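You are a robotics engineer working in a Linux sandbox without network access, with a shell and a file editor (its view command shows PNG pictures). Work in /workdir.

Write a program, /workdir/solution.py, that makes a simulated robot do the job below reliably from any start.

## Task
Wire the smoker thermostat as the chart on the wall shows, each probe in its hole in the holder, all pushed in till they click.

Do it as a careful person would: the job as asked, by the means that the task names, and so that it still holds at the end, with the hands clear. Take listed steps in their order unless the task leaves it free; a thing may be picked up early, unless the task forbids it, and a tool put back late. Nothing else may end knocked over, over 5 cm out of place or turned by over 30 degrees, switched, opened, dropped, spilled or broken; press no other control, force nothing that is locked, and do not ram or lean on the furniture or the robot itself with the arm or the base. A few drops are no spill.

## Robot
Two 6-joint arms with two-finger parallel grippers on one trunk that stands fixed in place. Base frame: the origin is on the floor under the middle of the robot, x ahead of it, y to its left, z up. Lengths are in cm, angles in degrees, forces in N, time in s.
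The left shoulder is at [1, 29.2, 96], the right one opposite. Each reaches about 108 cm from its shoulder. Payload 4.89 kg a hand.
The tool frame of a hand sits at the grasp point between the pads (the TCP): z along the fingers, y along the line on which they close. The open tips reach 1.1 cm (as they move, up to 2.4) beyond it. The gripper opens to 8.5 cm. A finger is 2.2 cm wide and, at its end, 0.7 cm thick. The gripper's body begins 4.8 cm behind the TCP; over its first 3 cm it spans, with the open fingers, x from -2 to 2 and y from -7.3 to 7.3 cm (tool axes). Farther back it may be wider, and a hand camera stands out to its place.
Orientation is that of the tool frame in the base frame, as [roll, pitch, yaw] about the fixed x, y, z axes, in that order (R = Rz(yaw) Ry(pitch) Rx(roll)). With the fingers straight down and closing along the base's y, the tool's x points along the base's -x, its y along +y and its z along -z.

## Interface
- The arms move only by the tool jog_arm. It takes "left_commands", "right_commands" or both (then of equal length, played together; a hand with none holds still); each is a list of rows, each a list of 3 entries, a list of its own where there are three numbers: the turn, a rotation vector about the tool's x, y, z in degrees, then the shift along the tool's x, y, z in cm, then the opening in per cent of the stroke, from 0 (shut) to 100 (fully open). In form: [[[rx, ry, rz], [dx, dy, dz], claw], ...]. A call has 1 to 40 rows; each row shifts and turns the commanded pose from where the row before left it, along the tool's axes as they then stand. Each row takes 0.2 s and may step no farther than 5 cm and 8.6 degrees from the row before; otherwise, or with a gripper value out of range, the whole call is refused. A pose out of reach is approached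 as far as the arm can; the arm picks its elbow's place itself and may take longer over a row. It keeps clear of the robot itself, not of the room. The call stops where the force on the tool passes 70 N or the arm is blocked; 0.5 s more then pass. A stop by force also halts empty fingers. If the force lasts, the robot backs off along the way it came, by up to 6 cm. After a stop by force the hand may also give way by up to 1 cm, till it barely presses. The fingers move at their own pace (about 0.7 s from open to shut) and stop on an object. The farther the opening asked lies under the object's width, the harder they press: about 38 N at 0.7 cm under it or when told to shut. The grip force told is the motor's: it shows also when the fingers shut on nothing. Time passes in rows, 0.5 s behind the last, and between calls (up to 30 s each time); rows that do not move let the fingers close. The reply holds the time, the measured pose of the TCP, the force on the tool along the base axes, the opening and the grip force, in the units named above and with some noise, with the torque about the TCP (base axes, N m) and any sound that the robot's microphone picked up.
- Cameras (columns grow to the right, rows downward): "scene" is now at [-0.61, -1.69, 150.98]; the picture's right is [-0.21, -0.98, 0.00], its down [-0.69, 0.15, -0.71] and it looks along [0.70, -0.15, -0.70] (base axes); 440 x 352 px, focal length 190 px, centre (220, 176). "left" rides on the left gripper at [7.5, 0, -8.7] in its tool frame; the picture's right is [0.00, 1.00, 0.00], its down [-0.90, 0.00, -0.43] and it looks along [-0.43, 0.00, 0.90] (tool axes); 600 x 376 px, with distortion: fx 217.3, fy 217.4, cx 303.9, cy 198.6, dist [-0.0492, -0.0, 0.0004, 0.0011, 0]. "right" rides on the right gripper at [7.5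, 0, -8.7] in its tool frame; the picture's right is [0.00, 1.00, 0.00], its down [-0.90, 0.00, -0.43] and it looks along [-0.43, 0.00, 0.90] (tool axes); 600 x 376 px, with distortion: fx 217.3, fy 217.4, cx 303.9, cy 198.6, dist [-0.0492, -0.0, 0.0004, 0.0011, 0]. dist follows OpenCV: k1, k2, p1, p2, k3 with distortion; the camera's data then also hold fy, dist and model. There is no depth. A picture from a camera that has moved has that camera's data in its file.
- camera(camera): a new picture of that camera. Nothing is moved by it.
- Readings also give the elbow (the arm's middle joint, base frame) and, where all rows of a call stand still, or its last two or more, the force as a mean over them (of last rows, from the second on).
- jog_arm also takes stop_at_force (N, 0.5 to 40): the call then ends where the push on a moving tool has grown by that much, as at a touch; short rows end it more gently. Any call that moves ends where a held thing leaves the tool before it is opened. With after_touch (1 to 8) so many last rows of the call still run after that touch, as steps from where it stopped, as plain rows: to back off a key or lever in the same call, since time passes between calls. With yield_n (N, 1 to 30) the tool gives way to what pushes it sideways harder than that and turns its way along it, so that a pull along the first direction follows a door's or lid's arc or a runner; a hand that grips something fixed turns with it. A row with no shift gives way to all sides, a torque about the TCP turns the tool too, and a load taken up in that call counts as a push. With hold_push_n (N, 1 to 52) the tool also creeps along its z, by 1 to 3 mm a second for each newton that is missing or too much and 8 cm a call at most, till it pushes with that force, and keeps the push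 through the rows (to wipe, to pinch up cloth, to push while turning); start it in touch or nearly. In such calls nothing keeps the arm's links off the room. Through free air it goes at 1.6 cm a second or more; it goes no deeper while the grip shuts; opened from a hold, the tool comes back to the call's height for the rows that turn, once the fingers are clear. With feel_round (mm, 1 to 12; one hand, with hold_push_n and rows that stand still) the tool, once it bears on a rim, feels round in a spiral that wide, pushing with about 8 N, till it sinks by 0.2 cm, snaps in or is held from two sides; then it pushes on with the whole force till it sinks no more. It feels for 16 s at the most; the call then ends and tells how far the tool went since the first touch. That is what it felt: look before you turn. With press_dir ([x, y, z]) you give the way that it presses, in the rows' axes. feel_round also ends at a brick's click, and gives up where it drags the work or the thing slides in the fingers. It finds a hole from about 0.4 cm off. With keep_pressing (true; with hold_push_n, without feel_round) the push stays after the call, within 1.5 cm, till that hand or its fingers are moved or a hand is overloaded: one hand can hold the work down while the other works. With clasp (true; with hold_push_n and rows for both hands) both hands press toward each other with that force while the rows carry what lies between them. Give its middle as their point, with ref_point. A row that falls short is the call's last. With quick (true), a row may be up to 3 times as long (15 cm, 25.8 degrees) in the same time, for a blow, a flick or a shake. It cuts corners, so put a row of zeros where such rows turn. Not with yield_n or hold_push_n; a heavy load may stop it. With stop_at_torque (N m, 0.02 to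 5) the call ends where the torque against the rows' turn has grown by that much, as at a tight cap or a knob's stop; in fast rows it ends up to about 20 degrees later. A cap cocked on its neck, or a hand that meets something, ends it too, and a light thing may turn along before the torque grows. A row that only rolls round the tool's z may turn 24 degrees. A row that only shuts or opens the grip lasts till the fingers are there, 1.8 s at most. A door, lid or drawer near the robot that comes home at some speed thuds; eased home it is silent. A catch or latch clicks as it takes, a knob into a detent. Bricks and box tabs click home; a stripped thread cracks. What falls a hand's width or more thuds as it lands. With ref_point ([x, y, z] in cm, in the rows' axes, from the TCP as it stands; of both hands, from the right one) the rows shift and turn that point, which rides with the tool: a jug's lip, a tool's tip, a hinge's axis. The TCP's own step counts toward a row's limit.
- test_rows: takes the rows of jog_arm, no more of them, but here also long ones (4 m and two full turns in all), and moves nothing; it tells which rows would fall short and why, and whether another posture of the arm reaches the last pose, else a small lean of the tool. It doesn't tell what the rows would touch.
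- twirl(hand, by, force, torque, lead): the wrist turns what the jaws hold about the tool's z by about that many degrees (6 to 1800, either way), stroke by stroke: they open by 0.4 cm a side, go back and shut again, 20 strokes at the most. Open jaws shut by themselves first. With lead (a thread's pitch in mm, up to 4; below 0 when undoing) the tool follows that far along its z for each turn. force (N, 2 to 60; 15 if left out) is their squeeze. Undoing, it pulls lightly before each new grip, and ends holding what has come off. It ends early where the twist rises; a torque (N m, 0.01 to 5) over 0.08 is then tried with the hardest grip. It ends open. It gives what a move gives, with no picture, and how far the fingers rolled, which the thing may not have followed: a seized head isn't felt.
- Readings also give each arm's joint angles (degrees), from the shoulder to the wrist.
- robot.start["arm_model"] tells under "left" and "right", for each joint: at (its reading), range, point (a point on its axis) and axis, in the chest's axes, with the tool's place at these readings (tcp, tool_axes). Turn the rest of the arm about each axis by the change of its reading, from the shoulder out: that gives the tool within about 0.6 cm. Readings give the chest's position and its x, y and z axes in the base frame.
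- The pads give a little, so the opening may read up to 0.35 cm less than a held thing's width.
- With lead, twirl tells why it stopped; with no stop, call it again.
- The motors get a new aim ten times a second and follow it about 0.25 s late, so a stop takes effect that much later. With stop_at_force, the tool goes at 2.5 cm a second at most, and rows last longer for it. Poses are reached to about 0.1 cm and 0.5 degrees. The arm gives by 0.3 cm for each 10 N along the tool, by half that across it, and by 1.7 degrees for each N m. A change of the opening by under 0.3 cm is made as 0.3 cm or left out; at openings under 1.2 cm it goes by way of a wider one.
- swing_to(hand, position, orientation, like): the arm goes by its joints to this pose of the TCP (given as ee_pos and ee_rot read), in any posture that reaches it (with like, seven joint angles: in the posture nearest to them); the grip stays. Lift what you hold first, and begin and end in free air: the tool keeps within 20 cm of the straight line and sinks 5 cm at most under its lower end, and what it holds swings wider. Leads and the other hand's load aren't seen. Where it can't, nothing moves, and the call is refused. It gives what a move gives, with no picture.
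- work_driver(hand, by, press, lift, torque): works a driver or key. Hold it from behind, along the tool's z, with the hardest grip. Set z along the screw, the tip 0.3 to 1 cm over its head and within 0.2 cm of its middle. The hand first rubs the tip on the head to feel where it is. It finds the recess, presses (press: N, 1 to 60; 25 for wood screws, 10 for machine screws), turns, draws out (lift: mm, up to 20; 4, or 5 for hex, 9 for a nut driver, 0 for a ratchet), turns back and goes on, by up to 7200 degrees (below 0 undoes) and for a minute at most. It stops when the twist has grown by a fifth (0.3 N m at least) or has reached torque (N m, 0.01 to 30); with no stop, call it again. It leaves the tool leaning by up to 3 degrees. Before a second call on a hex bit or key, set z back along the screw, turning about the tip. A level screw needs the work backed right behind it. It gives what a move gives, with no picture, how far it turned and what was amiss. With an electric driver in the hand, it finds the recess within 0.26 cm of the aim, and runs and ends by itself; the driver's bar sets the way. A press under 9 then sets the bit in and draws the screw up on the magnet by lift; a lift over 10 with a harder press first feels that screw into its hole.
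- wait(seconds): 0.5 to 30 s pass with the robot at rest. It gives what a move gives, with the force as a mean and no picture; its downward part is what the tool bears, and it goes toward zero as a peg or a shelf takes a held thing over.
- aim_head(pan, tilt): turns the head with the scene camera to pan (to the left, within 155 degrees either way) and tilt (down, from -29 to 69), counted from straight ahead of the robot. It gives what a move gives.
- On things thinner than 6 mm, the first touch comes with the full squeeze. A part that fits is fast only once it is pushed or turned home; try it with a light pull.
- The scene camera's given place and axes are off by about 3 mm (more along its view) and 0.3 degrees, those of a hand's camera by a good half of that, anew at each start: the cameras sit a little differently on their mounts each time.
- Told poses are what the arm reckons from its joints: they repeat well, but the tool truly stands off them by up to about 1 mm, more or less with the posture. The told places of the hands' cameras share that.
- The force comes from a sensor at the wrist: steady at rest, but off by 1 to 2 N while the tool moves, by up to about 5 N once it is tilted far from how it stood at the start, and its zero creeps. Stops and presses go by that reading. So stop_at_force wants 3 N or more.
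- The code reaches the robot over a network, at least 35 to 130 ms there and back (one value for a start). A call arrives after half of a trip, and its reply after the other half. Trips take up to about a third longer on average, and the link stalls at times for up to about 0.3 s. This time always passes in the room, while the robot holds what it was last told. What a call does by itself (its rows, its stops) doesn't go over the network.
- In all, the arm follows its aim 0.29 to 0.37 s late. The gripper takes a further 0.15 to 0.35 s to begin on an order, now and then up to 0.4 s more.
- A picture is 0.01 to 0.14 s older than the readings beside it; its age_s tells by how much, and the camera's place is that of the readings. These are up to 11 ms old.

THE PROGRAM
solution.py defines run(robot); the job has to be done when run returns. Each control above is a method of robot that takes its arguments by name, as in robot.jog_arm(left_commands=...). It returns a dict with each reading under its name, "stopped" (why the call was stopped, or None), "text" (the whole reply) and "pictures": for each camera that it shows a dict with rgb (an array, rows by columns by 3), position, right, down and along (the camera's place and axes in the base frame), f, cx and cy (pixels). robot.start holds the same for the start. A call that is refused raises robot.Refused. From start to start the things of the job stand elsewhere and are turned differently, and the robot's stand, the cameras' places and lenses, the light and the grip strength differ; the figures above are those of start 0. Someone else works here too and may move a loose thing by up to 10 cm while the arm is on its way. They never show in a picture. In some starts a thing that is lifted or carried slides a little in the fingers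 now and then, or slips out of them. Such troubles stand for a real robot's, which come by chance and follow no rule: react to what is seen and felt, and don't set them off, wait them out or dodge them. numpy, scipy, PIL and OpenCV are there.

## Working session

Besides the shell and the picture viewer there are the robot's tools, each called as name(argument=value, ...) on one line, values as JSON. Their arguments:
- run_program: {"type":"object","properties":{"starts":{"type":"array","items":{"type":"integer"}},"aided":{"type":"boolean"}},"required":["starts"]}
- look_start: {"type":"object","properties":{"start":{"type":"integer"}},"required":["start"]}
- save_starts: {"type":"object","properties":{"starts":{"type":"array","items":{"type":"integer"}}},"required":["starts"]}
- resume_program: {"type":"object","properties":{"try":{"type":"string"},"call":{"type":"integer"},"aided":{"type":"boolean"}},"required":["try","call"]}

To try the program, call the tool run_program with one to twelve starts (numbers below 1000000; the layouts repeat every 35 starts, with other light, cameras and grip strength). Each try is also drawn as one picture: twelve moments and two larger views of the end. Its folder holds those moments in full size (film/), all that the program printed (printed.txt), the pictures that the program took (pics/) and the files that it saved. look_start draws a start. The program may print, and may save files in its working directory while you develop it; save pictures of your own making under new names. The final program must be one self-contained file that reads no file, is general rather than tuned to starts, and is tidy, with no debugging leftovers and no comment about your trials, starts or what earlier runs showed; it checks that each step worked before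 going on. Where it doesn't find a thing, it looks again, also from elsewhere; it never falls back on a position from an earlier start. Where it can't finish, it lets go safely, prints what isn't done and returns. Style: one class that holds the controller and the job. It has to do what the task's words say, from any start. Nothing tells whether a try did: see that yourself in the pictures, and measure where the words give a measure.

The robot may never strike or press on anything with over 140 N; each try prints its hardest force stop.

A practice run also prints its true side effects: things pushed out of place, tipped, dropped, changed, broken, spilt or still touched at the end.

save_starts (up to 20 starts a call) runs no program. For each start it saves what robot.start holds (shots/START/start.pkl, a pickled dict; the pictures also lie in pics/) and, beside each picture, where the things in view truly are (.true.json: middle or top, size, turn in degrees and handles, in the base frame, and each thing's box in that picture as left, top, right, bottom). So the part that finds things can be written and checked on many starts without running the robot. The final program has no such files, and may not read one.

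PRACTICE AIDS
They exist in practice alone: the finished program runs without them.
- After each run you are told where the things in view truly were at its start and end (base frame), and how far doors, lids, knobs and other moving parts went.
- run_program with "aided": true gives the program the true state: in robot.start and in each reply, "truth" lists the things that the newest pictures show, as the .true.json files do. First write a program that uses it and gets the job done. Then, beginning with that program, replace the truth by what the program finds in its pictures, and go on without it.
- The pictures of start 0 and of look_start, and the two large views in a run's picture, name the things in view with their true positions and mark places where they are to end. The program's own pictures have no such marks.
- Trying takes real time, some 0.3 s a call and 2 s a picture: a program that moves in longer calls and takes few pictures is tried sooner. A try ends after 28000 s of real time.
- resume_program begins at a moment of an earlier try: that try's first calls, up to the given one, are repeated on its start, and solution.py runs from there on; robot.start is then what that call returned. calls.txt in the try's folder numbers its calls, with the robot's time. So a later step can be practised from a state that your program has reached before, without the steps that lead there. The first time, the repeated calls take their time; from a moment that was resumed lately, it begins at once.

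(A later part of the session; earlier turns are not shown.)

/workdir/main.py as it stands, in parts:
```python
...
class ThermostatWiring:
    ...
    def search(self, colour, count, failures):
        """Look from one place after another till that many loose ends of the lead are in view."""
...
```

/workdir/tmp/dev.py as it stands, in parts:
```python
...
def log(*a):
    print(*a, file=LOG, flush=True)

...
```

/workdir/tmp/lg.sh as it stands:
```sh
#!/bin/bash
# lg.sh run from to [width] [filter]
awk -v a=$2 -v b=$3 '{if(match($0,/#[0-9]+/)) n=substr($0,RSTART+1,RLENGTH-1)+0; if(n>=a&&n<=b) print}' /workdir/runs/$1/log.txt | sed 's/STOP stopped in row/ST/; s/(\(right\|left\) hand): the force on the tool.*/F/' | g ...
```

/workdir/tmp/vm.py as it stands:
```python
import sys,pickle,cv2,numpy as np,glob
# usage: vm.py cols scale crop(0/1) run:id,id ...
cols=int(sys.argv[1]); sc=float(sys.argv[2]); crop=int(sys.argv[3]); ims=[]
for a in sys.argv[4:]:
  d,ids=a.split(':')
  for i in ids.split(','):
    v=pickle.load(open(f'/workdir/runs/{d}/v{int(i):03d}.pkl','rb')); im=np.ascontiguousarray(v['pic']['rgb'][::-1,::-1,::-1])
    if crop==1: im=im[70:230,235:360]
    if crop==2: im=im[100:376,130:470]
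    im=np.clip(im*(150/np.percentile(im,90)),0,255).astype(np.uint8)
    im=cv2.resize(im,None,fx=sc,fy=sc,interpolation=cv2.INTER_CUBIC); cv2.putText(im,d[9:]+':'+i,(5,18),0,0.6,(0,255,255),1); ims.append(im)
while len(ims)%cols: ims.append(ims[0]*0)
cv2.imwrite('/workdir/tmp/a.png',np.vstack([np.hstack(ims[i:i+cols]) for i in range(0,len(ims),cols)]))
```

```bash
cd /workdir; cp main.py tmp/main_v7.py; python3 tmp/sum.py 024 | cut -c1-700; cat tmp/sum.py | head -40
```

```text
024_start18 | room put#32 put#51 | blu C(h66) FLA(h67) | red B(h-20) PIT(h76) | yel put#174 feel#210 POI(h13 s-15)x4FAIL#213 put#213 A(h-118) noplan noplan APP#248 noplan APP#252 noplan noplan APP#256 noplan noplan APP#260 noplan APP#264 noplan APP#268 noplan noplan APP#272 noplan APP#276 | whi BLO(h6) FAN(h-15) | bla POW(h-11) BAT(h46) | insp Pgone | yel noplan noplan APP#393 noplan noplan APP#397 noplan APP#401 noplan noplan APP#405 noplan noplan APP#409 noplan noplan APP#413 noplan noplan APP#417 noplan noplan APP#421 | insp | yel noplan noplan APP#433 noplan noplan APP#437 noplan APP#441 noplan APP#445 noplan APP#449 noplan noplan APP#453 noplan noplan APP#457 noplan noplan APP#461 | ins
024_start34 | room put#32 put#50 | blu FLA(h-30) C(h-59) | red feel#124 feel#126 feel#129 B(h14)x1FAIL#131 put#131 B(h51 e4.5 c) PICK#180 PICK#195 PICK#211 snag#212 feel#243 feel#245 again#247 PIT(h-85 e3.0) | yel POI(h-11) A(h-63) | whi FAN(h-10) BLO(h56) | bla POW(h-8) BAT(h81) | insp P P P == ['all five leads are wired', 'calls 437 pics 80 clock 1025.4']
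024_start35 | room | blu feel#45 C(h-35) FLA(h11) | red B(h83) PIT(h95) | yel drag#139 POI(h6) A(h-61) | whi FAN(h27) BLO(h47) | bla POW(h-13) BAT(h74) | insp == ['all five leads are wired', 'calls 303 pics 65 clock 664.7']
024_start36 | room | blu FLA(h-3) feel#67 C(h-48) | red B(h-31)x3 PIT(h59) | yel POI(h0) A(h-64) | whi FAN(h90) BLO(h80) | bla POW(h-38) BAT(h66) | insp == ['all five leads are wired', 'calls 281 pics 59 clock 632.1']
024_start37 | room put#32 put#50 | blu feel#77 C(h-19) FLA(h54) | red feel#134 feel#136 B(h86 e2.5 c)x3 PIT(h91) | yel POI(h-11) A(h-62 s15) | whi FAN(h7) feel#267 again#270 BLO(h49)x3 | bla POW(h-7) BAT(h71) | insp == ['all five leads are wired', 'calls 339 pics 66 clock 771.3']
024_start38 | room put#32 put#50 | blu FLA(h26) C(h-23) | red B(h-12) PIT(h66) | yel POI(h-9) A(h-63) | whi FAN(h13) BLO(h45) | bla POW(h-15) BAT(h76) | insp == ['all five leads are wired', 'calls 317 pics 66 clock 719.4']
024_start39 | room put#32 put#50 | blu FLA(h20) C(h-46) | red B(h-10) PIT(h71) | yel POI(h-9) feel#205 A(h-60) | whi FAN(h-14) BLO(h60) | bla POW(h32) BAT(h70) | insp == ['all five leads are wired', 'calls 319 pics 66 clock 697.3']
024_start40 | room put#32 put#50 | blu FLA(h-0) C(h-52) | red B(h17) PIT(h75) | yel POI(h-9) A(h-63) | whi FAN(h9) BLO(h40) | bla POW(h-15) BAT(h50) | insp == ['all five leads are wired', 'calls 319 pics 66 clock 655.5']
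024_start41 | room put#32 put#50 | blu feel#77 C(h33) FLA(h65) | red B(h26) PIT(h85) | yel again#182 POI(h-10)FAIL#190 put#190 POI(h10) A(h-58)x4 | whi FAN(h-12) BLO(h34) | bla BAT(h39) PICK#339 snag#360 POW(h8 e2.5)x0FAIL#360 put#360 snag#362 drag#383 POW(h-29) | insp P P P P P P P P P == ['all five leads are wired', 'calls 485 pics 83 clock 1034.9']
024_start43 | room put#32 put#50 | blu FLA(h-10) C(h-50) | red feel#127 B(h-17) put#144 PIT(h43) | yel POI(h-8) A(h-63) | whi FAN(h-27) BLO(h4) | bla BAT(h-5) POW(h-43) | insp == ['all five leads are wired', 'calls 331 pics 70 clock 737.3']
024_start44 | room | blu FLA(h-15) C(h-38) | red feel#96 B(h72 e3.0) PIT(h88)x3 | yel POI(h28) put#164 A(h-75) | whi FAN(h-37) BLO(h31) | bla POW(h-29)x3 BAT(h31 s-15)x6 | insp == ['all five leads are wired', 'calls 316 pics 63 clock 683.3']
024_start61 | room put#32 put#50 | blu FLA(h-11) C(h-25) | red B(h-30) drag#144 snag#170 PIT(h53 e2.5)x0FAIL#170 put#170 PIT(h0) | yel POI(h-10) feel#246 A(h-64) | whi BLO(h65) drag#290 drag#308 FAN(h-71 c) | bla BAT(h-13) POW(h-49) | insp P P P == ['all five leads are wired', 'calls 420 pics 82 clock 921.0']
import sys,re,glob
for d in sorted(sum([glob.glob(f'/workdir/runs/{a}*') for a in sys.argv[1:]],[])):
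    L=open(d+'/log.txt').read().split('\n'); out=[]; pokes=0
    for l in L:
        if l.startswith('> make_room') : out.append('| room')
        if l.startswith('> wire') : out.append('| '+l.split()[-1][:3])
        if l.startswith('< plan') and l.endswith('None'): out.append('noplan')
        if l.startswith('< approach') and l.endswith('None'): out.append('APP'+l.split()[2])
        if l.startswith('< pick') and l.endswith('False'): out.append('PICK'+l.split()[2])
        if l.startswith('> put_down'): out.append('put'+l.split()[2])
        if l.startswith('> drag_back'): out.append('drag'+l.split()[2])
        if l.startswith('< search') and l.endswith('())'): out.append('NOTFOUND'+l.split()[2])
        if l.startswith('> insert'):
            pokes=0; m=re.search(r'->(\w+ ?[ABC]?) .*\] h(-?\d+) skew(-?\d+) t(?:-?\d+) en([\d.]+) cov(\w+)',l); name=m[1].split()[-1][:3]+f'(h{m[2]}'+(f' s{m[3]}' if m[3] not in('0','-0') else '')+(f' e{m[4]}' if m[4]!='0.0' else '')+(' c' if m[5]=='True' else '')+')'
        if ' g9.0 ' in l: pokes+=1
        if l.startswith('< insert'): out.append(name+(f'x{pokes}' if pokes!=2 else '')+('' if l.endswith('True') else 'FAIL'+l.split()[2]))
        if 'STOP' in l and 'sank' not in l and (' g6.0 ' in l or ' g- ' in l): out.append('snag'+l.split()[1])
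        if l.endswith('pop'): out.append('POP'+l.split()[1])
        if l.startswith('< secure'): out.append('P' if l.endswith('True') else 'Pgone')
        if l.startswith('> ease_in'): out.append('feel'+l.split()[2])
        if l.startswith('> press_again') and not prev.startswith('> secure'): out.append('again'+l.split()[2])
        prev=l
        if l.startswith('> inspect'): out.append('| insp')
        if 'LEAN' in l: out.append('LEAN'+l.split()[1])
        if l.startswith('< push_from_behind'): out.append('behind'+l.split()[2]+l.split()[3][0])
        if 'left the tool' in l: out.append('SLIP'+l.split()[1])
        if 'Traceback' in l: out.append('CRASH')
    s=' '.join(out); s=re.sub(r'(\| (blu|yel|red|whi|bla) )+(?=\| )','',s)
    print(d.split('/')[-1],s,'==',open(d+'/printed.txt').read().strip().split('\n')[-2:])
```

```bash
cd /workdir; tmp/lg.sh 024_start18 158 252 200 " g6.0 \| g5.0 \| g30.0 " | cut -c1-190 | head -110
```

```text
   . #158 t329 r n5 g- p[-12.   -10.87  20.99] h-0 F[-0.1 -0.2  0.2] op2.48  
  look v033 #159 right [-12.   -10.87  20.99]
  found end[yellow [ -5.52 -31.55   0.68] h-36 p0 m0.98 pin0.14] true pin5.0 err[-0.27  0.   -0.02] dh-3 tilt90
  found end[yellow [ -4.42 -28.37   0.68] h-33 p0 m0.96 pin0.01] true pin1.4 err[-0.3  -0.16 -0.22] dh8 tilt82
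< search #159 (view, (end[yellow [ -5.52 -31.55   0.68] h-36 p0 m0.98 pin0.14], end[yellow [ -4.42 -28.37   0.68] h-33 p0 m0.96 pin0.01]))
< plan #159 grip[right yellow->POINT at [ -4.63 -28.23   0.68] h-18 skew15 t30 en0.0 cov? flip0 behind0.0 op3.0 direct0 cost12.7]
   . #160 t334 r n13 g- p[ -5.06 -20.08  19.99] h90 F[-0.8  0.3  0. ] op2.48  
  look v034 #161 right [ -5.06 -20.08  19.99]
  found end[yellow [ -4.27 -28.71   0.68] h-34 p0 m0.98 pin0.01] true pin1.4 err[-0.15 -0.49 -0.22] dh7 tilt82
< plan #161 grip[right yellow->POINT at [ -4.48 -28.57   0.68] h-19 skew15 t30 en0.0 cov? flip0 behind0.0 op3.0 direct0 cost10.4]
   . #162 t336 r n1 g- p[ -5.06 -20.07  20.  ] h90 F[-0.6  0.1  0. ] op2.96  
   . #163 t340 r n16 g- p[ -5.63 -28.19  15.57] h-19 F[-0.7  0.5  2. ] op2.96  
  look v035 #165 right [ -5.54 -28.21   9.77]
  found end[yellow [ -5.5  -31.44   0.68] h-35 p0 m0.96 pin0.14] true pin5.0 err[-0.25  0.11 -0.02] dh-2 tilt90
  found end[yellow [ -4.34 -28.2    0.68] h-36 p0 m0.95 pin0.01] true pin1.4 err[-0.22  0.02 -0.22] dh5 tilt82
< plan #165 grip[right yellow->POINT at [ -4.63 -28.18   0.91] h-75 skew-40 t0 en0.0 cov? flip0 behind0.0 op4.2 direct0 cost13.8]
   . #166 t346 r n1 g- p[ -5.54 -28.21   9.77] h-19 F[-0.3  0.6  1.5] op4.16  
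   . #168 t352 r n10 g- p[ -4.53 -28.38  15.55] h-74 F[-0.3  0.2  0.3] op4.16  
< approach #169 grip[right yellow->POINT at [ -4.63 -28.18   0.91] h-75 skew-40 t0 en0.0 covFalse flip0 behind0.0 op4.2 direct0 cost13.8]
   . #173 t362 r n1 g- p[ -4.56 -28.32   2.57] h-75 F[-0.6  0.2  0.7] op1.36  
  look v036 #174 right [ -4.56 -28.32   2.57]
< pick #174 True
> put_down #174 view grip[right yellow->POINT at [ -4.63 -28.18   0.91] h-75 skew-40 t-0 en0.0 covFalse flip0 behind0.0 op4.2 direct0 cost13.8] (-10.7, -7.6, 0.0) 1.0
   . #179 t384 r n1 g- p[-16.82  -6.12   2.69] h0 F[-0.4  0.4  0.4] op3.04  
< put_down #179 None
> search #179 yellow 2 1
   . #181 t391 r n3 g- p[-12.07 -10.85  20.97] h0 F[-0.5  0.1  0.3] op3.04  
  look v037 #182 right [-12.07 -10.85  20.97]
  found end[yellow [ -9.58 -27.27   0.68] h-67 p0 m0.98 pin0.14] true pin5.0 err[-0.23  0.04 -0.02] dh-0 tilt90
  found end[yellow [-16.87  -6.79   0.68] h27 p0 m0.96 pin0.01] true pin1.4 err[-0.13 -0.09 -0.32] dh8 tilt75
< search #182 (view, (end[yellow [ -9.58 -27.27   0.68] h-67 p0 m0.98 pin0.14], end[yellow [-16.87  -6.79   0.68] h27 p0 m0.96 pin0.01]))
< plan #182 grip[right yellow->POINT at [-17.1   -6.91   0.68] h12 skew-15 t15 en0.0 cov? flip0 behind0.0 op3.0 direct1 cost1.4]
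   . #183 t394 r n2 g- p[-8.89 -6.95 20.04] h0 F[-1.1  0.1  0.1] op3.04  
  look v038 #184 right [-8.89 -6.95 20.04]
  found end[yellow [-16.83  -6.83   0.68] h27 p0 m0.96 pin0.01] true pin1.4 err[-0.08 -0.13 -0.32] dh8 tilt75
< plan #184 grip[right yellow->POINT at [-17.05  -6.94   0.68] h12 skew-15 t15 en0.0 cov? flip0 behind0.0 op3.0 direct1 cost1.2]
   . #185 t396 r n4 g- p[-17.66  -7.11  15.45] h12 F[-0.3  0.1  1. ] op3.04  
  look v039 #187 right [-17.62  -7.09   9.7 ]
  found end[yellow [-16.81  -6.86   0.68] h31 p0 m0.83 pin0.01] true pin1.4 err[-0.07 -0.16 -0.32] dh12 tilt75
< plan #187 grip[right yellow->POINT at [-17.11  -6.98   1.07] h13 skew-15 t15 en0.0 cov? flip0 behind0.0 op3.0 direct1 cost1.2]
   . #189 t404 r n2 g- p[-17.18  -7.01  15.48] h13 F[-0.3  0.4 -0.1] op3.04  
< approach #190 grip[right yellow->POINT at [-17.11  -6.98   1.07] h13 skew-15 t15 en0.0 covFalse flip0 behind0.0 op3.0 direct1 cost1.2]
   . #194 t415 r n1 g- p[-17.1   -7.     2.61] h13 F[-0.3 -0.1  0.3] op1.36  
  look v040 #195 right [-17.1   -7.     2.61]
< pick #195 True
> insert #195 grip[right yellow->POINT at [-17.11  -6.98   1.07] h13 skew-15 t15 en0.0 covFalse flip0 behind0.0 op3.0 direct1 cost1.2]
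  look v041 #199 right [-4.36 -7.56  7.73]
  inhand POINT off [0.21 0.01 0.27] h 0.0 tilt 90
   . #200 t429 r n18 g9.0 p[-3.52 -7.54  7.68] h0 F[-2.2  0.   1. ] op1.36 ST 10 F
   . #203 t434 r n18 g9.0 p[-3.43 -7.58  6.32] h-0 F[-1.8  0.1 -1.8] op1.36 ST 10 F
   . #206 t438 r n18 g9.0 p[-3.57 -7.54  6.71] h-0 F[-2.2 -0.1  0.5] op1.36 ST 10 F
   . #209 t444 r n18 g9.0 p[-2.67 -7.57  6.36] h-0 F[-1.4  0.   1. ] op1.36 ST 15 F
> seat #209 grip[right yellow->POINT at [-17.11  -6.98   1.07] h0 skew-28 t13 en0.0 covFalse flip0 behind0.0 op3.0 direct1 cost1.2] -3.1821700520609912
< push_home #210 False
> ease_in #210 right
   . #211 t455 r n2 g- p[-2.28 -7.6   6.32] h1 F[-1.6  1.6 -0.1] op1.36 ST 2 (right hand): it sank and bears again, or is held from two sides; the commanded pose is now the measured one 
< ease_in #211 None
< push_home #212 False
< seat #212 False
< insert #213 False
> put_down #213 view grip[right yellow->POINT at [-17.11  -6.98   1.07] h0 skew-28 t15 en0.0 covFalse flip0 behind0.0 op3.0 direct1 cost1.2] (-10.7, -7.6, 0.0) 1.0
   . #218 t471 r n1 g- p[ -7.02 -10.57   2.65] h0 F[-0.6  0.3  1.2] op3.04  
< put_down #218 None
> search #218 yellow 2 2
   . #220 t478 r n3 g- p[-12.07 -10.88  20.99] h0 F[0.4 0.3 0. ] op3.04  
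  look v042 #221 right [-12.07 -10.88  20.99]
  found end[yellow [ -9.49 -24.96   0.68] h-120 p0 m0.96 pin0.21] true pin5.0 err[-0.22 -0.05 -0.02] dh0 tilt90
  found end[yellow [-6.15 -9.44  0.68] h8 p0 m0.78 pin0.00] true pin1.4 err[ 0.    0.   -0.22] dh10 tilt77
< search #221 (view, (end[yellow [ -9.49 -24.96   0.68] h-120 p0 m0.96 pin0.21], end[yellow [-6.15 -9.44  0.68] h8 p0 m0.78 pin0.00]))
< plan #221 grip[right yellow->HOLDER A at [ -9.37 -24.74   0.68] h-120 skew0 t8 en0.0 cov? flip0 behind0.0 op3.0 direct1 cost3.0]
   . #222 t482 r n6 g- p[ -1.19 -24.83  19.96] h-0 F[-0.2  0.1  0.3] op3.04  
  look v043 #223 right [ -1.19 -24.83  19.96]
  found end[yellow [ -9.5  -24.96   0.68] h-118 p0 m0.99 pin0.14] true pin5.0 err[-0.23 -0.05 -0.02] dh2 tilt90
< plan #223 grip[right yellow->HOLDER A at [ -9.38 -24.74   0.68] h-118 skew0 t15 en0.0 cov? flip0 behind0.0 op3.0 direct1 cost0.7]
   . #224 t486 r n17 g- p[ -9.18 -24.27  15.41] h-118 F[ 0.5  0.5 -1. ] op3.04  
  look v044 #226 right [ -9.15 -24.28   9.69]
  found end[yellow [ -8.97 -24.92   0.68] h-118 p0 m0.95 pin0.20] true pin5.0 err[ 0.3  -0.01 -0.02] dh2 tilt90
< approach #226 grip[right yellow->HOLDER A at [ -9.11 -24.72   0.68] h-118 skew0 t15 en0.0 covFalse flip0 behind0.0 op3.0 direct1 cost0.7]
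   . #230 t498 r n1 g- p[ -8.85 -24.22   2.67] h-118 F[ 0.5  0.8 -1.3] op1.40  
  look v045 #231 right [ -8.85 -24.22   2.67]
< pick #231 True
> insert #231 grip[right yellow->HOLDER A at [ -9.11 -24.72   0.68] h-118 skew0 t15 en0.0 covFalse flip0 behind0.0 op3.0 direct1 cost0.7]
  look v046 #235 right [ -8.18 -14.     8.23]
  inhand HOLDER A off [ 0.01 -0.04 -0.04] h 0.0 tilt 90
   . #236 t514 r n18 g9.0 p[ -7.19 -14.02   8.18] h-0 F[-2.   0.8  0.8] op1.36 ST 11 F
   . #239 t520 r n18 g9.0 p[ -5.56 -13.99   6.96] h-0 F[-0.9  0.3  0.3] op1.36  
> seat #239 grip[right yellow->HOLDER A at [ -9.11 -24.72   0.68] h-0 skew118 t15 en0.0 covFalse flip0 behind0.0 op3.0 direct1 cost0.7] -6.631495443228919
   . #240 t523 r n7 g15.0 p[ -3.74 -13.97   6.96] h-0 F[-6.2  0.3  1.5] op1.36  
   . #242 t528 r n1 g- p[ -1.81 -13.96   6.95] h-0 F[-4.9  0.1  0.5] op1.36  
< push_home #242 True
< seat #242 True
< insert #242 True
   . #243 t530 r n1 g- p[ -1.81 -13.96   6.96] h-0 F[-0.6  0.2  0.7] op2.48  
> search #243 yellow 1 0
   . #245 t536 r n4 g- p[-11.95 -10.87  20.96] h-0 F[ 0.   0.1 -0.2] op2.48  
  look v047 #246 right [-11.95 -10.87  20.96]
  found end[yellow [ -5.01 -10.3    0.68] h75 p0 m0.87 pin0.02] true pin1.4 err[-0.17 -0.17 -0.32] dh10 tilt77
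< search #246 (view, (end[yellow [ -5.01 -10.3    0.68] h75 p0 m0.87 pin0.02]))
< plan #246 None
   . #247 t541 r n13 g- p[-5.   -2.05 20.  ] h90 F[-0.8  0.2  0.3] op2.48  
  look v048 #248 right [-5.   -2.05 20.  ]
  found end[yellow [ -4.92 -10.53   0.68] h68 p0 m0.88 pin0.02] true pin1.4 err[-0.08 -0.4  -0.32] dh3 tilt77
< plan #248 None
< approach #248 None
> search #248 yellow 1 1
   . #249 t545 r n13 g- p[-12.02 -10.86  20.93] h-0 F[-0.3  0.6  0.2] op2.48  
  look v049 #250 right [-12.02 -10.86  20.93]
  found end[yellow [ -5.   -10.29   0.68] h75 p0 m0.90 pin0.02] true pin1.4 err[-0.16 -0.16 -0.32] dh10 tilt77
< search #250 (view, (end[yellow [ -5.   -10.29   0.68] h75 p0 m0.90 pin0.02]))
< plan #250 grip[right yellow->POINT at [ -6.5  -13.79   0.19] h-25 skew80 t3 en0.0 cov? flip180 behind4.219818517306646 op2.2 direct0 cost24.0]
```

```bash
cd /workdir; tmp/lg.sh 024_start18 198 213 200 | cut -c1-150 | grep -v "^[<>]"; tmp/lg.sh 024_start18 250 276 200 " \. #" | cut -c1-190 | grep -v search | head -24;  python3 tmp/vm.py 3 1.5 2 024_start18:33,39,41,42,47,48
```

```text
   . #198 t426 r n2 g6.0 p[-4.36 -7.56  7.73] h0 F[-0.6 -0.1  0.5] op1.36  
  look v041 #199 right [-4.36 -7.56  7.73]
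  inhand POINT off [0.21 0.01 0.27] h 0.0 tilt 90
   . #200 t429 r n18 g9.0 p[-3.52 -7.54  7.68] h0 F[-2.2  0.   1. ] op1.36 ST 10 F
   . #201 t430 r n1 g30.0 p[-4.31 -7.57  7.7 ] h0 F[-0.2  0.1  0.6] op1.36  
   . #202 t431 r n1 g6.0 p[-4.41 -7.56  6.46] h-0 F[-0.6  0.5  0.6] op1.36  
   . #203 t434 r n18 g9.0 p[-3.43 -7.58  6.32] h-0 F[-1.8  0.1 -1.8] op1.36 ST 10 F
   . #204 t435 r n1 g30.0 p[-4.42 -7.55  6.45] h-0 F[-0.1  0.4  0.5] op1.36  
   . #205 t436 r n1 g6.0 p[-4.44 -7.57  6.78] h-0 F[-0.4  0.1  0.1] op1.36  
   . #206 t438 r n18 g9.0 p[-3.57 -7.54  6.71] h-0 F[-2.2 -0.1  0.5] op1.36 ST 10 F
   . #207 t439 r n1 g30.0 p[-4.33 -7.57  6.74] h-0 F[-0.5  0.5  0.9] op1.36  
   . #208 t440 r n2 g6.0 p[-4.37 -7.55  6.32] h-0 F[-0.6 -0.2  0.6] op1.36  
   . #209 t444 r n18 g9.0 p[-2.67 -7.57  6.36] h-0 F[-1.4  0.   1. ] op1.36 ST 15 F
   . #210 t447 r n13 g30.0 p[-2.26 -7.57  6.33] h-0 F[-2.5  0.  -0.2] op1.36 ST 12 F
   . #211 t455 r n2 g- p[-2.28 -7.6   6.32] h1 F[-1.6  1.6 -0.1] op1.36 ST 2 (right hand): it sank and bears again, or is held from two sides; the com
   . #212 t458 r n10 g30.0 p[-2.18 -7.55  6.3 ] h1 F[-3.3  0.5  0.1] op1.36 ST 9 F
   . #213 t460 r n2 g30.0 p[-5.36 -7.62  6.3 ] h1 F[-0.4  0.3  0.5] op1.36  
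  look v049 #250 right [-12.02 -10.86  20.93]
  found end[yellow [ -5.   -10.29   0.68] h75 p0 m0.90 pin0.02] true pin1.4 err[-0.16 -0.16 -0.32] dh10 tilt77
< plan #250 grip[right yellow->POINT at [ -6.5  -13.79   0.19] h-25 skew80 t3 en0.0 cov? flip180 behind4.219818517306646 op2.2 direct0 cost24.0]
  look v050 #252 right [-6.56 -5.5  19.97]
  found end[yellow [ -4.89 -10.54   0.68] h69 p0 m0.86 pin0.02] true pin1.4 err[-0.04 -0.41 -0.32] dh4 tilt77
< plan #252 None
< approach #252 None
  look v051 #254 right [-11.95 -10.85  21.03]
  found end[yellow [ -4.98 -10.28   0.68] h75 p0 m0.89 pin0.02] true pin1.4 err[-0.14 -0.15 -0.32] dh10 tilt77
< plan #254 None
  look v052 #256 right [-5.02 -2.04 20.  ]
  found end[yellow [ -4.89 -10.53   0.68] h68 p0 m0.88 pin0.02] true pin1.4 err[-0.05 -0.4  -0.32] dh3 tilt77
< plan #256 None
< approach #256 None
  look v053 #258 right [-16.99 -18.81  20.98]
  found end[yellow [ -4.95 -10.11   0.68] h76 p0 m0.68 pin0.02] true pin1.4 err[-0.1   0.02 -0.32] dh11 tilt77
< plan #258 None
  look v054 #260 right [-5.09 -1.86 19.96]
  found end[yellow [ -4.86 -10.56   0.68] h68 p0 m0.86 pin0.02] true pin1.4 err[-0.02 -0.43 -0.32] dh3 tilt77
< plan #260 None
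< approach #260 None
  look v055 #262 right [-17.02 -18.83  20.94]
  found end[yellow [ -4.93 -10.07   0.68] h75 p0 m0.68 pin0.02] true pin1.4 err[-0.09  0.06 -0.32] dh10 tilt77
< plan #262 grip[right yellow->POINT at [ -6.77 -13.73   0.19] h-35 skew70 t3 en0.0 cov? flip180 behind8.0487033767652 op4.2 direct0 cost20.3]
```

View /workdir/tmp/a.png

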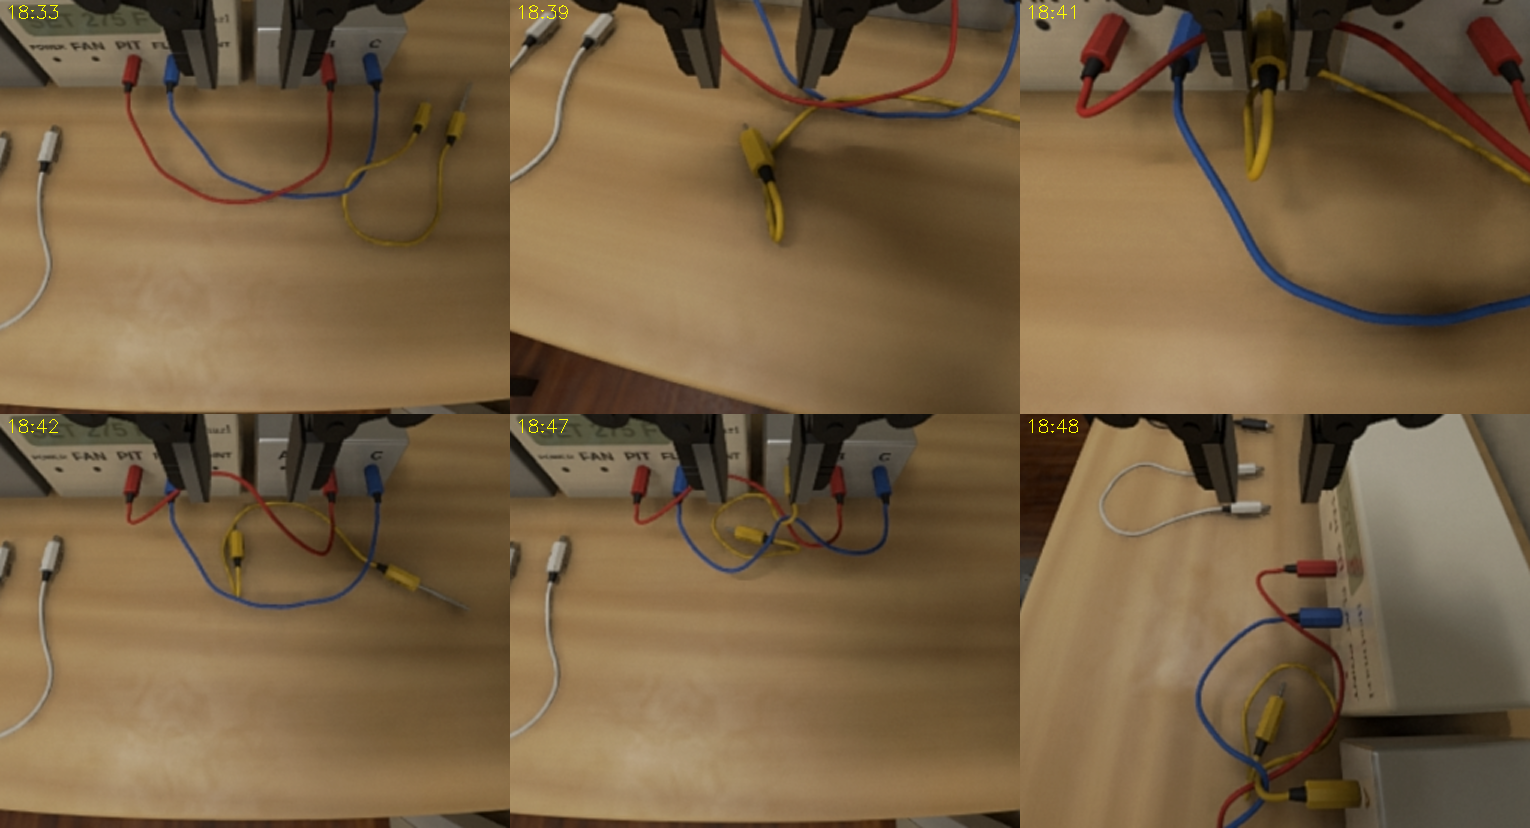

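```bash
cd /workdir; tmp/lg.sh 024_start34 108 133 200 " g6.0 \| g5.0 \|^[<>] \(ease\|push\|seat\)" | cut -c1-165 | head -40; tmp/lg.sh 024_start41 170 190 200 " g6.0 \| g5.0 \|^[<>] \(ease\|push\|seat\)" | cut -c1-165 | head -40
```

```text
   . #108 t223 r n4 g- p[-4.84  0.4  19.89] h-0 F[-0.3  0.8 -0.3] op2.45  
  look v024 #109 right [-4.84  0.4  19.89]
  found end[red [-13.43   3.62   0.68] h14 p0 m0.96 pin0.01] true pin1.4 err[-0.28 -0.04 -0.02] dh-0 tilt90
  found end[red [-12.72   0.23   0.68] h-16 p0 m0.95 pin0.05] true pin5.0 err[-0.26 -0.09 -0.02] dh2 tilt90
< plan #109 grip[right red->HOLDER B at [-13.67   3.56   0.68] h14 skew0 t15 en0.0 cov? flip0 behind0.0 op2.2 direct1 cost0.7]
   . #110 t226 r n1 g- p[-4.83  0.36 19.92] h-0 F[-0.5  0.6 -0.4] op2.16  
   . #111 t227 r n4 g- p[-14.2    3.45  15.39] h14 F[ 0.3  0.5 -0.1] op2.16  
  look v025 #113 right [-14.17   3.46   9.68]
  found end[red [-12.83   0.26   0.68] h-17 p0 m0.94 pin0.12] true pin5.0 err[-0.36 -0.06 -0.02] dh1 tilt90
  found end[red [-13.48   3.58   0.68] h13 p0 m0.94 pin0.01] true pin1.4 err[-0.32 -0.07 -0.02] dh-1 tilt90
< approach #113 grip[right red->HOLDER B at [-13.7    3.54   0.68] h14 skew0 t15 en0.0 covFalse flip0 behind0.0 op2.2 direct1 cost0.7]
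   . #117 t238 r n1 g- p[-14.22   3.45   2.72] h14 F[-0.3  0.7 -0.1] op1.39  
  look v026 #118 right [-14.22   3.45   2.72]
< pick #118 True
> insert #118 grip[right red->HOLDER B at [-13.7    3.54   0.68] h14 skew0 t15 en0.0 covFalse flip0 behind0.0 op2.2 direct1 cost0.7]
  look v027 #122 right [ -8.25 -18.18   8.24]
  inhand HOLDER B off [ 0.39 -0.03  0.  ] h 0.0 tilt 90
   . #123 t258 r n18 g9.0 p[ -5.6  -18.19   8.12] h-0 F[ 0.3  0.8 -0.6] op1.39  
   . #124 t261 r n10 g15.0 p[ -3.98 -18.19   8.09] h-0 F[-1.4  1.  -0.3] op1.39 ST 9 F
   . #125 t278 r n2 g- p[ -3.96 -18.51   8.24] h0 F[-10.2   1.9   2.7] op1.39  
   . #126 t279 r n5 g15.0 p[ -3.9  -18.48   8.07] h0 F[-1.8  0.8 -0.6] op1.39 ST 4 F
   . #127 t297 r n2 g- p[ -3.89 -18.8    8.15] h-0 F[-7.7  1.6  2.1] op1.39  
   . #128 t298 r n5 g15.0 p[ -3.81 -18.8    8.04] h0 F[-2.2  0.7 -0.6] op1.39 ST 4 F
   . #129 t301 r n25 g30.0 p[ -3.21 -18.87   7.49] h0 F[-2.3  1.1 -1. ] op1.36 ST 12 F
   . #130 t318 r n2 g- p[ -3.19 -19.16   7.58] h0 F[-8.7  2.   1.7] op1.36  
   . #131 t321 r n3 g30.0 p[ -9.01 -19.24   7.52] h0 F[ 0.5  0.6 -0.3] op1.36  
< insert #131 False
> put_down #131 view grip[right red->HOLDER B at [-13.7    3.54   0.68] h-0 skew-14 t15 en0.0 covFalse flip0 behind0.0 op2.2 direct1 cost0.7] (-12.5, -18.2, 0.0) 1.0
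   . #170 t338 r n1 g- p[ -6.89 -26.61   2.7 ] h-10 F[ 0.4  1.  -0.4] op1.41  
  look v036 #171 right [ -6.89 -26.61   2.7 ]
< pick #171 True
> insert #171 grip[right yellow->POINT at [ -6.34 -26.61   0.68] h-10 skew0 t15 en0.0 covFalse flip0 behind0.0 op3.0 direct1 cost0.5]
  look v037 #175 right [-4.68 -7.53  8.22]
  inhand POINT off [-0.03  0.04 -0.  ] h 0.0 tilt 90
   . #176 t355 r n18 g9.0 p[-3.74 -7.52  8.18] h-0 F[-1.3  0.7 -1.4] op1.41 ST 9 F
   . #177 t356 r n1 g30.0 p[-4.57 -7.48  8.2 ] h-0 F[ 0.7  0.9 -0.2] op1.41  
   . #179 t360 r n18 g9.0 p[-3.02 -7.52  7.04] h-0 F[-0.2  0.9 -0.8] op1.41 ST 14 F
   . #180 t363 r n13 g30.0 p[-1.76 -7.51  7.22] h-0 F[-21.8  -0.4   6.7] op1.37  
   . #181 t364 r n3 g- p[-1.75 -7.51  7.23] h-0 F[-30.3  -1.9   7.8] op1.37  
   . #182 t365 r n1 g- p[-1.79 -7.51  7.21] h-0 F[-8.1  1.   3.8] op1.37  
> press_again #182 right POINT 15.099982486218352
   . #183 t367 r n1 g- p[-1.79 -7.52  7.14] h-0 F[-0.3  0.5 -0.5] op2.55  
   . #185 t372 r n1 g- p[-4.2  -7.51 15.48] h-0 F[ 0.4  1.2 -0.9] op2.55  
   . #188 t379 r n1 g- p[-2.62 -7.52  6.92] h0 F[ 0.  -0.1  0.2] op1.41  
   . #189 t382 r n17 g30.0 p[-1.78 -7.54  7.13] h-0 F[-4.2  0.9  0.2] op1.41 ST 13 F
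< press_again #189 True
   . #190 t385 r n2 g30.0 p[-5.63 -7.48  6.9 ] h0 F[ 0.4  0.8 -0.6] op1.41  
< insert #190 False
> put_down #190 view grip[right yellow->POINT at [ -6.34 -26.61   0.68] h-0 skew10 t15 en0.0 covFalse flip0 behind0.0 op3.0 direct1 cost0.5] (-10.7, -7.6, 0.0) 1.0
```

```bash
cd /workdir; tmp/lg.sh 024_start34 104 108 200 " \. #" | cut -c1-165; python3 - <<'EOF'
import re,glob,numpy as np
R=[]
for d in sorted(glob.glob('runs/02[124]_*')):
    z=None
    for l in open(d+'/log.txt'):
        m=re.search(r'look v(\d+) #\d+ \w+ \[([^\]]*)\]',l)
        if m: z=float(m[2].split()[2]); vid=m[1]
        m=re.search(r'found end\[(red|blue|yellow).* pin([\d.]+)\] true pin([\d.]+) err\[([^\]]*)\]',l)
        if m and np.linalg.norm(np.array(m[4].split(),float)[:2])<1.2: R.append(('survey' if z>20.5 else 'above' if z>15 else 'close',float(m[3])>3,float(m[2]),d[5:],vid))
for k in ('survey','above','close'):
    for p in (False,True):
        x=[r for r in R if r[0]==k and r[1]==p]; v=np.array([r[2] for r in x])
        bad=[(r[3],r[4],r[2]) for r in x if (r[2]>0.055 if not p else r[2]<0.075)]
        print(k,'probe' if p else 'jack',len(v),np.percentile(v,[0,1,5,50,95,99,100]),len(bad),bad[:14] if k=='close' else '')
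EOF
```

```text
< wire #104 None
> wire #104 red
> search #104 red 2 0
  look v023 #107 right [-11.92  -9.1   20.85]
  found end[red [-13.52   3.61   0.68] h13 p0 m0.98 pin0.01] true pin1.4 err[-0.37 -0.04 -0.02] dh-1 tilt90
  found end[red [-12.85   0.25   0.68] h-16 p0 m0.95 pin0.06] true pin5.0 err[-0.39 -0.07 -0.02] dh2 tilt90
< search #107 (view, (end[red [-13.52   3.61   0.68] h13 p0 m0.98 pin0.01], end[red [-12.85   0.25   0.68] h-16 p0 m0.95 pin0.06]))
< plan #107 grip[right red->HOLDER B at [-13.09   0.32   0.68] h-16 skew0 t15 en0.0 cov? flip0 behind0.0 op3.0 direct1 cost2.2]
survey jack 298 [0.     0.     0.     0.01   0.02   0.0503 0.32  ] 3 
survey probe 266 [0.     0.026  0.06   0.13   0.19   0.2335 0.28  ] 30 
above jack 205 [0.   0.   0.   0.01 0.03 0.04 0.34] 2 
above probe 157 [0.     0.0268 0.05   0.1    0.24   0.25   0.26  ] 34 
close jack 156 [0.     0.     0.     0.01   0.02   0.0985 0.17  ] 2 [('022_start34', '046', 0.17), ('024_start34', '038', 0.17)]
close probe 160 [0.     0.01   0.07   0.18   0.2705 0.2982 0.37  ] 9 [('021_start1', '023', 0.07), ('021_start10', '038', 0.0), ('021_start6', '040', 0.02), ('022_start34', '055', 0.01), ('022_start50', '033', 0.05), ('022_start53', '035', 0.02), ('024_start34', '049', 0.01), ('024_start39', '035', 0.02), ('024_start40', '007', 0.07)]
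```

```bash
cd /workdir; tmp/lg.sh 024_start41 303 392 200 " \. #\|^[<>] \(ease\|push\|seat\|search\|pick\|insert\|put_down\|approach\)" | cut -c1-150 | head -50; python3 tmp/vm.py 4 1.15 2 024_start41:61,65,66,67,69,70,72,76
```

```text
  look v058 #304 left [-11.97  16.86  21.05]
  found end[black [-6.72 18.58  0.68] h30 p0 m0.84 pin0.01] true pin1.0 err[ 0.16 -0.13 -0.02] dh-0 tilt90
  found end[black [-10.32  27.5    0.68] h38 p0 m0.83 pin0.01] true pin1.0 err[ 0.14 -0.3  -0.02] dh0 tilt90
< plan #304 grip[left black->BATTERY at [-10.52  27.35   0.68] h38 skew0 t15 en0.0 cov? flip0 behind0.0 op3.0 direct1 cost0.2]
  look v059 #306 left [-10.47  35.61  20.01]
  found end[black [-10.31  27.97   0.68] h39 p0 m0.75 pin0.00] true pin1.0 err[ 0.15  0.16 -0.02] dh1 tilt90
< plan #306 grip[left black->BATTERY at [-10.51  27.81   0.68] h39 skew0 t15 en0.0 cov? flip0 behind0.0 op3.0 direct1 cost0.0]
  look v060 #310 left [-10.91  27.48   9.7 ]
  found end[black [-10.35  27.73   0.68] h39 p0 m0.79 pin0.01] true pin1.0 err[ 0.12 -0.07 -0.02] dh1 tilt90
  look v061 #315 left [-11.01  27.32   2.71]
  look v062 #319 left [-4.24 26.13  8.29]
  inhand BATTERY off [-0.2   0.07  0.04] h 0.0 tilt 91
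  look v063 #329 left [-11.97  16.85  20.91]
  found end[black [-6.09 18.09  0.68] h23 p0 m0.85 pin0.01] true pin1.0 err[ 0.09 -0.21 -0.12] dh1 tilt87
< plan #329 grip[right black->POWER at [-6.32 18.    0.68] h8 skew-15 t15 en0.0 cov? flip0 behind0.0 op3.0 direct1 cost8.4]
  look v064 #332 right [-6.33  9.76 19.86]
  found end[black [-5.97 18.4   0.68] h23 p0 m0.85 pin0.00] true pin1.0 err[ 0.2   0.1  -0.12] dh1 tilt87
< plan #332 grip[right black->POWER at [-6.2  18.3   0.68] h23 skew0 t30 en0.0 cov? flip0 behind0.0 op2.2 direct0 cost10.2]
  look v065 #336 right [-7.37 17.78  9.67]
  found end[black [-5.92 18.24  0.68] h22 p0 m0.82 pin0.01] true pin1.0 err[ 0.25 -0.06 -0.12] dh0 tilt87
  look v066 #343 left [-11.92  16.85  20.95]
  found end[black [-5.59 16.66  0.68] h9 p0 m0.84 pin0.00] true pin1.0 err[ 0.09 -0.15 -0.12] dh2 tilt87
< plan #343 grip[right black->POWER at [-5.83 16.62  0.68] h9 skew0 t15 en2.5 cov? flip0 behind0.0 op3.0 direct1 cost3.5]
  look v067 #346 right [-5.9   8.3  19.84]
  found end[black [-5.62 16.86  0.68] h8 p0 m0.90 pin0.00] true pin1.0 err[ 0.06  0.06 -0.12] dh1 tilt87
< plan #346 grip[right black->POWER at [-5.87 16.83  0.68] h8 skew0 t15 en2.5 cov? flip0 behind0.0 op3.0 direct1 cost2.1]
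  look v068 #350 right [-6.5  16.75  9.66]
  found end[black [-5.16 16.86  0.68] h6 p0 m0.75 pin0.00] true pin1.0 err[ 0.52  0.06 -0.12] dh-1 tilt87
  look v069 #357 right [-6.21 16.77  2.72]
  look v070 #370 left [-12.01  16.74  21.04]
  found nothing black [(array([-1.57, 26.09,  5.  ]), 0.0), (array([-1.57, 26.09,  5.  ]), -180.0), (array([-2.1,  5.3,  1.3]), -41.0), (array([-2.1, 
  look v071 #373 right [-3.    2.73 20.98]
  found end[black [-1.48  4.93  0.68] h-46 p0 m0.92 pin0.00] true pin1.0 err[ 0.71 -0.86 -0.02] dh-2 tilt90
< plan #373 grip[right black->POWER at [-6.31  9.6   0.19] h-30 skew-164 t3 en0.0 cov? flip180 behind6.294998353928756 op3.0 direct0 cost14.3]
  look v072 #375 right [-6.33  1.33 19.96]
  found end[black [-2.07  5.79  0.68] h-44 p0 m0.81 pin0.00] true pin1.0 err[ 0.12 -0.01 -0.02] dh0 tilt90
< plan #375 grip[right black->POWER at [-10.57  11.62   0.19] h-20 skew-156 t3 en0.0 cov? flip180 behind10.197964160440872 op3.0 direct0 cost13.6]
  look v073 #378 right [-10.65  11.6    9.46]
  look v074 #383 right [-10.71  11.65   2.52]
> drag_back #383 grip[right black->POWER at [-10.57  11.62   0.19] h-20 skew-156 t3 en0.0 covFalse flip180 behind10.197964160440872 op3.0 direct0 cost
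< drag_back #388 None
  look v075 #391 right [-17.05   8.69  20.91]
  found end[black [-5.38  7.69  0.68] h-29 p0 m0.69 pin0.00] true pin1.0 err[ 0.41 -0.11 -0.22] dh1 tilt83
< plan #391 grip[right black->POWER at [-5.6   7.81  0.68] h-29 skew0 t8 en0.0 cov? flip0 behind0.0 op3.0 direct1 cost1.3]
```

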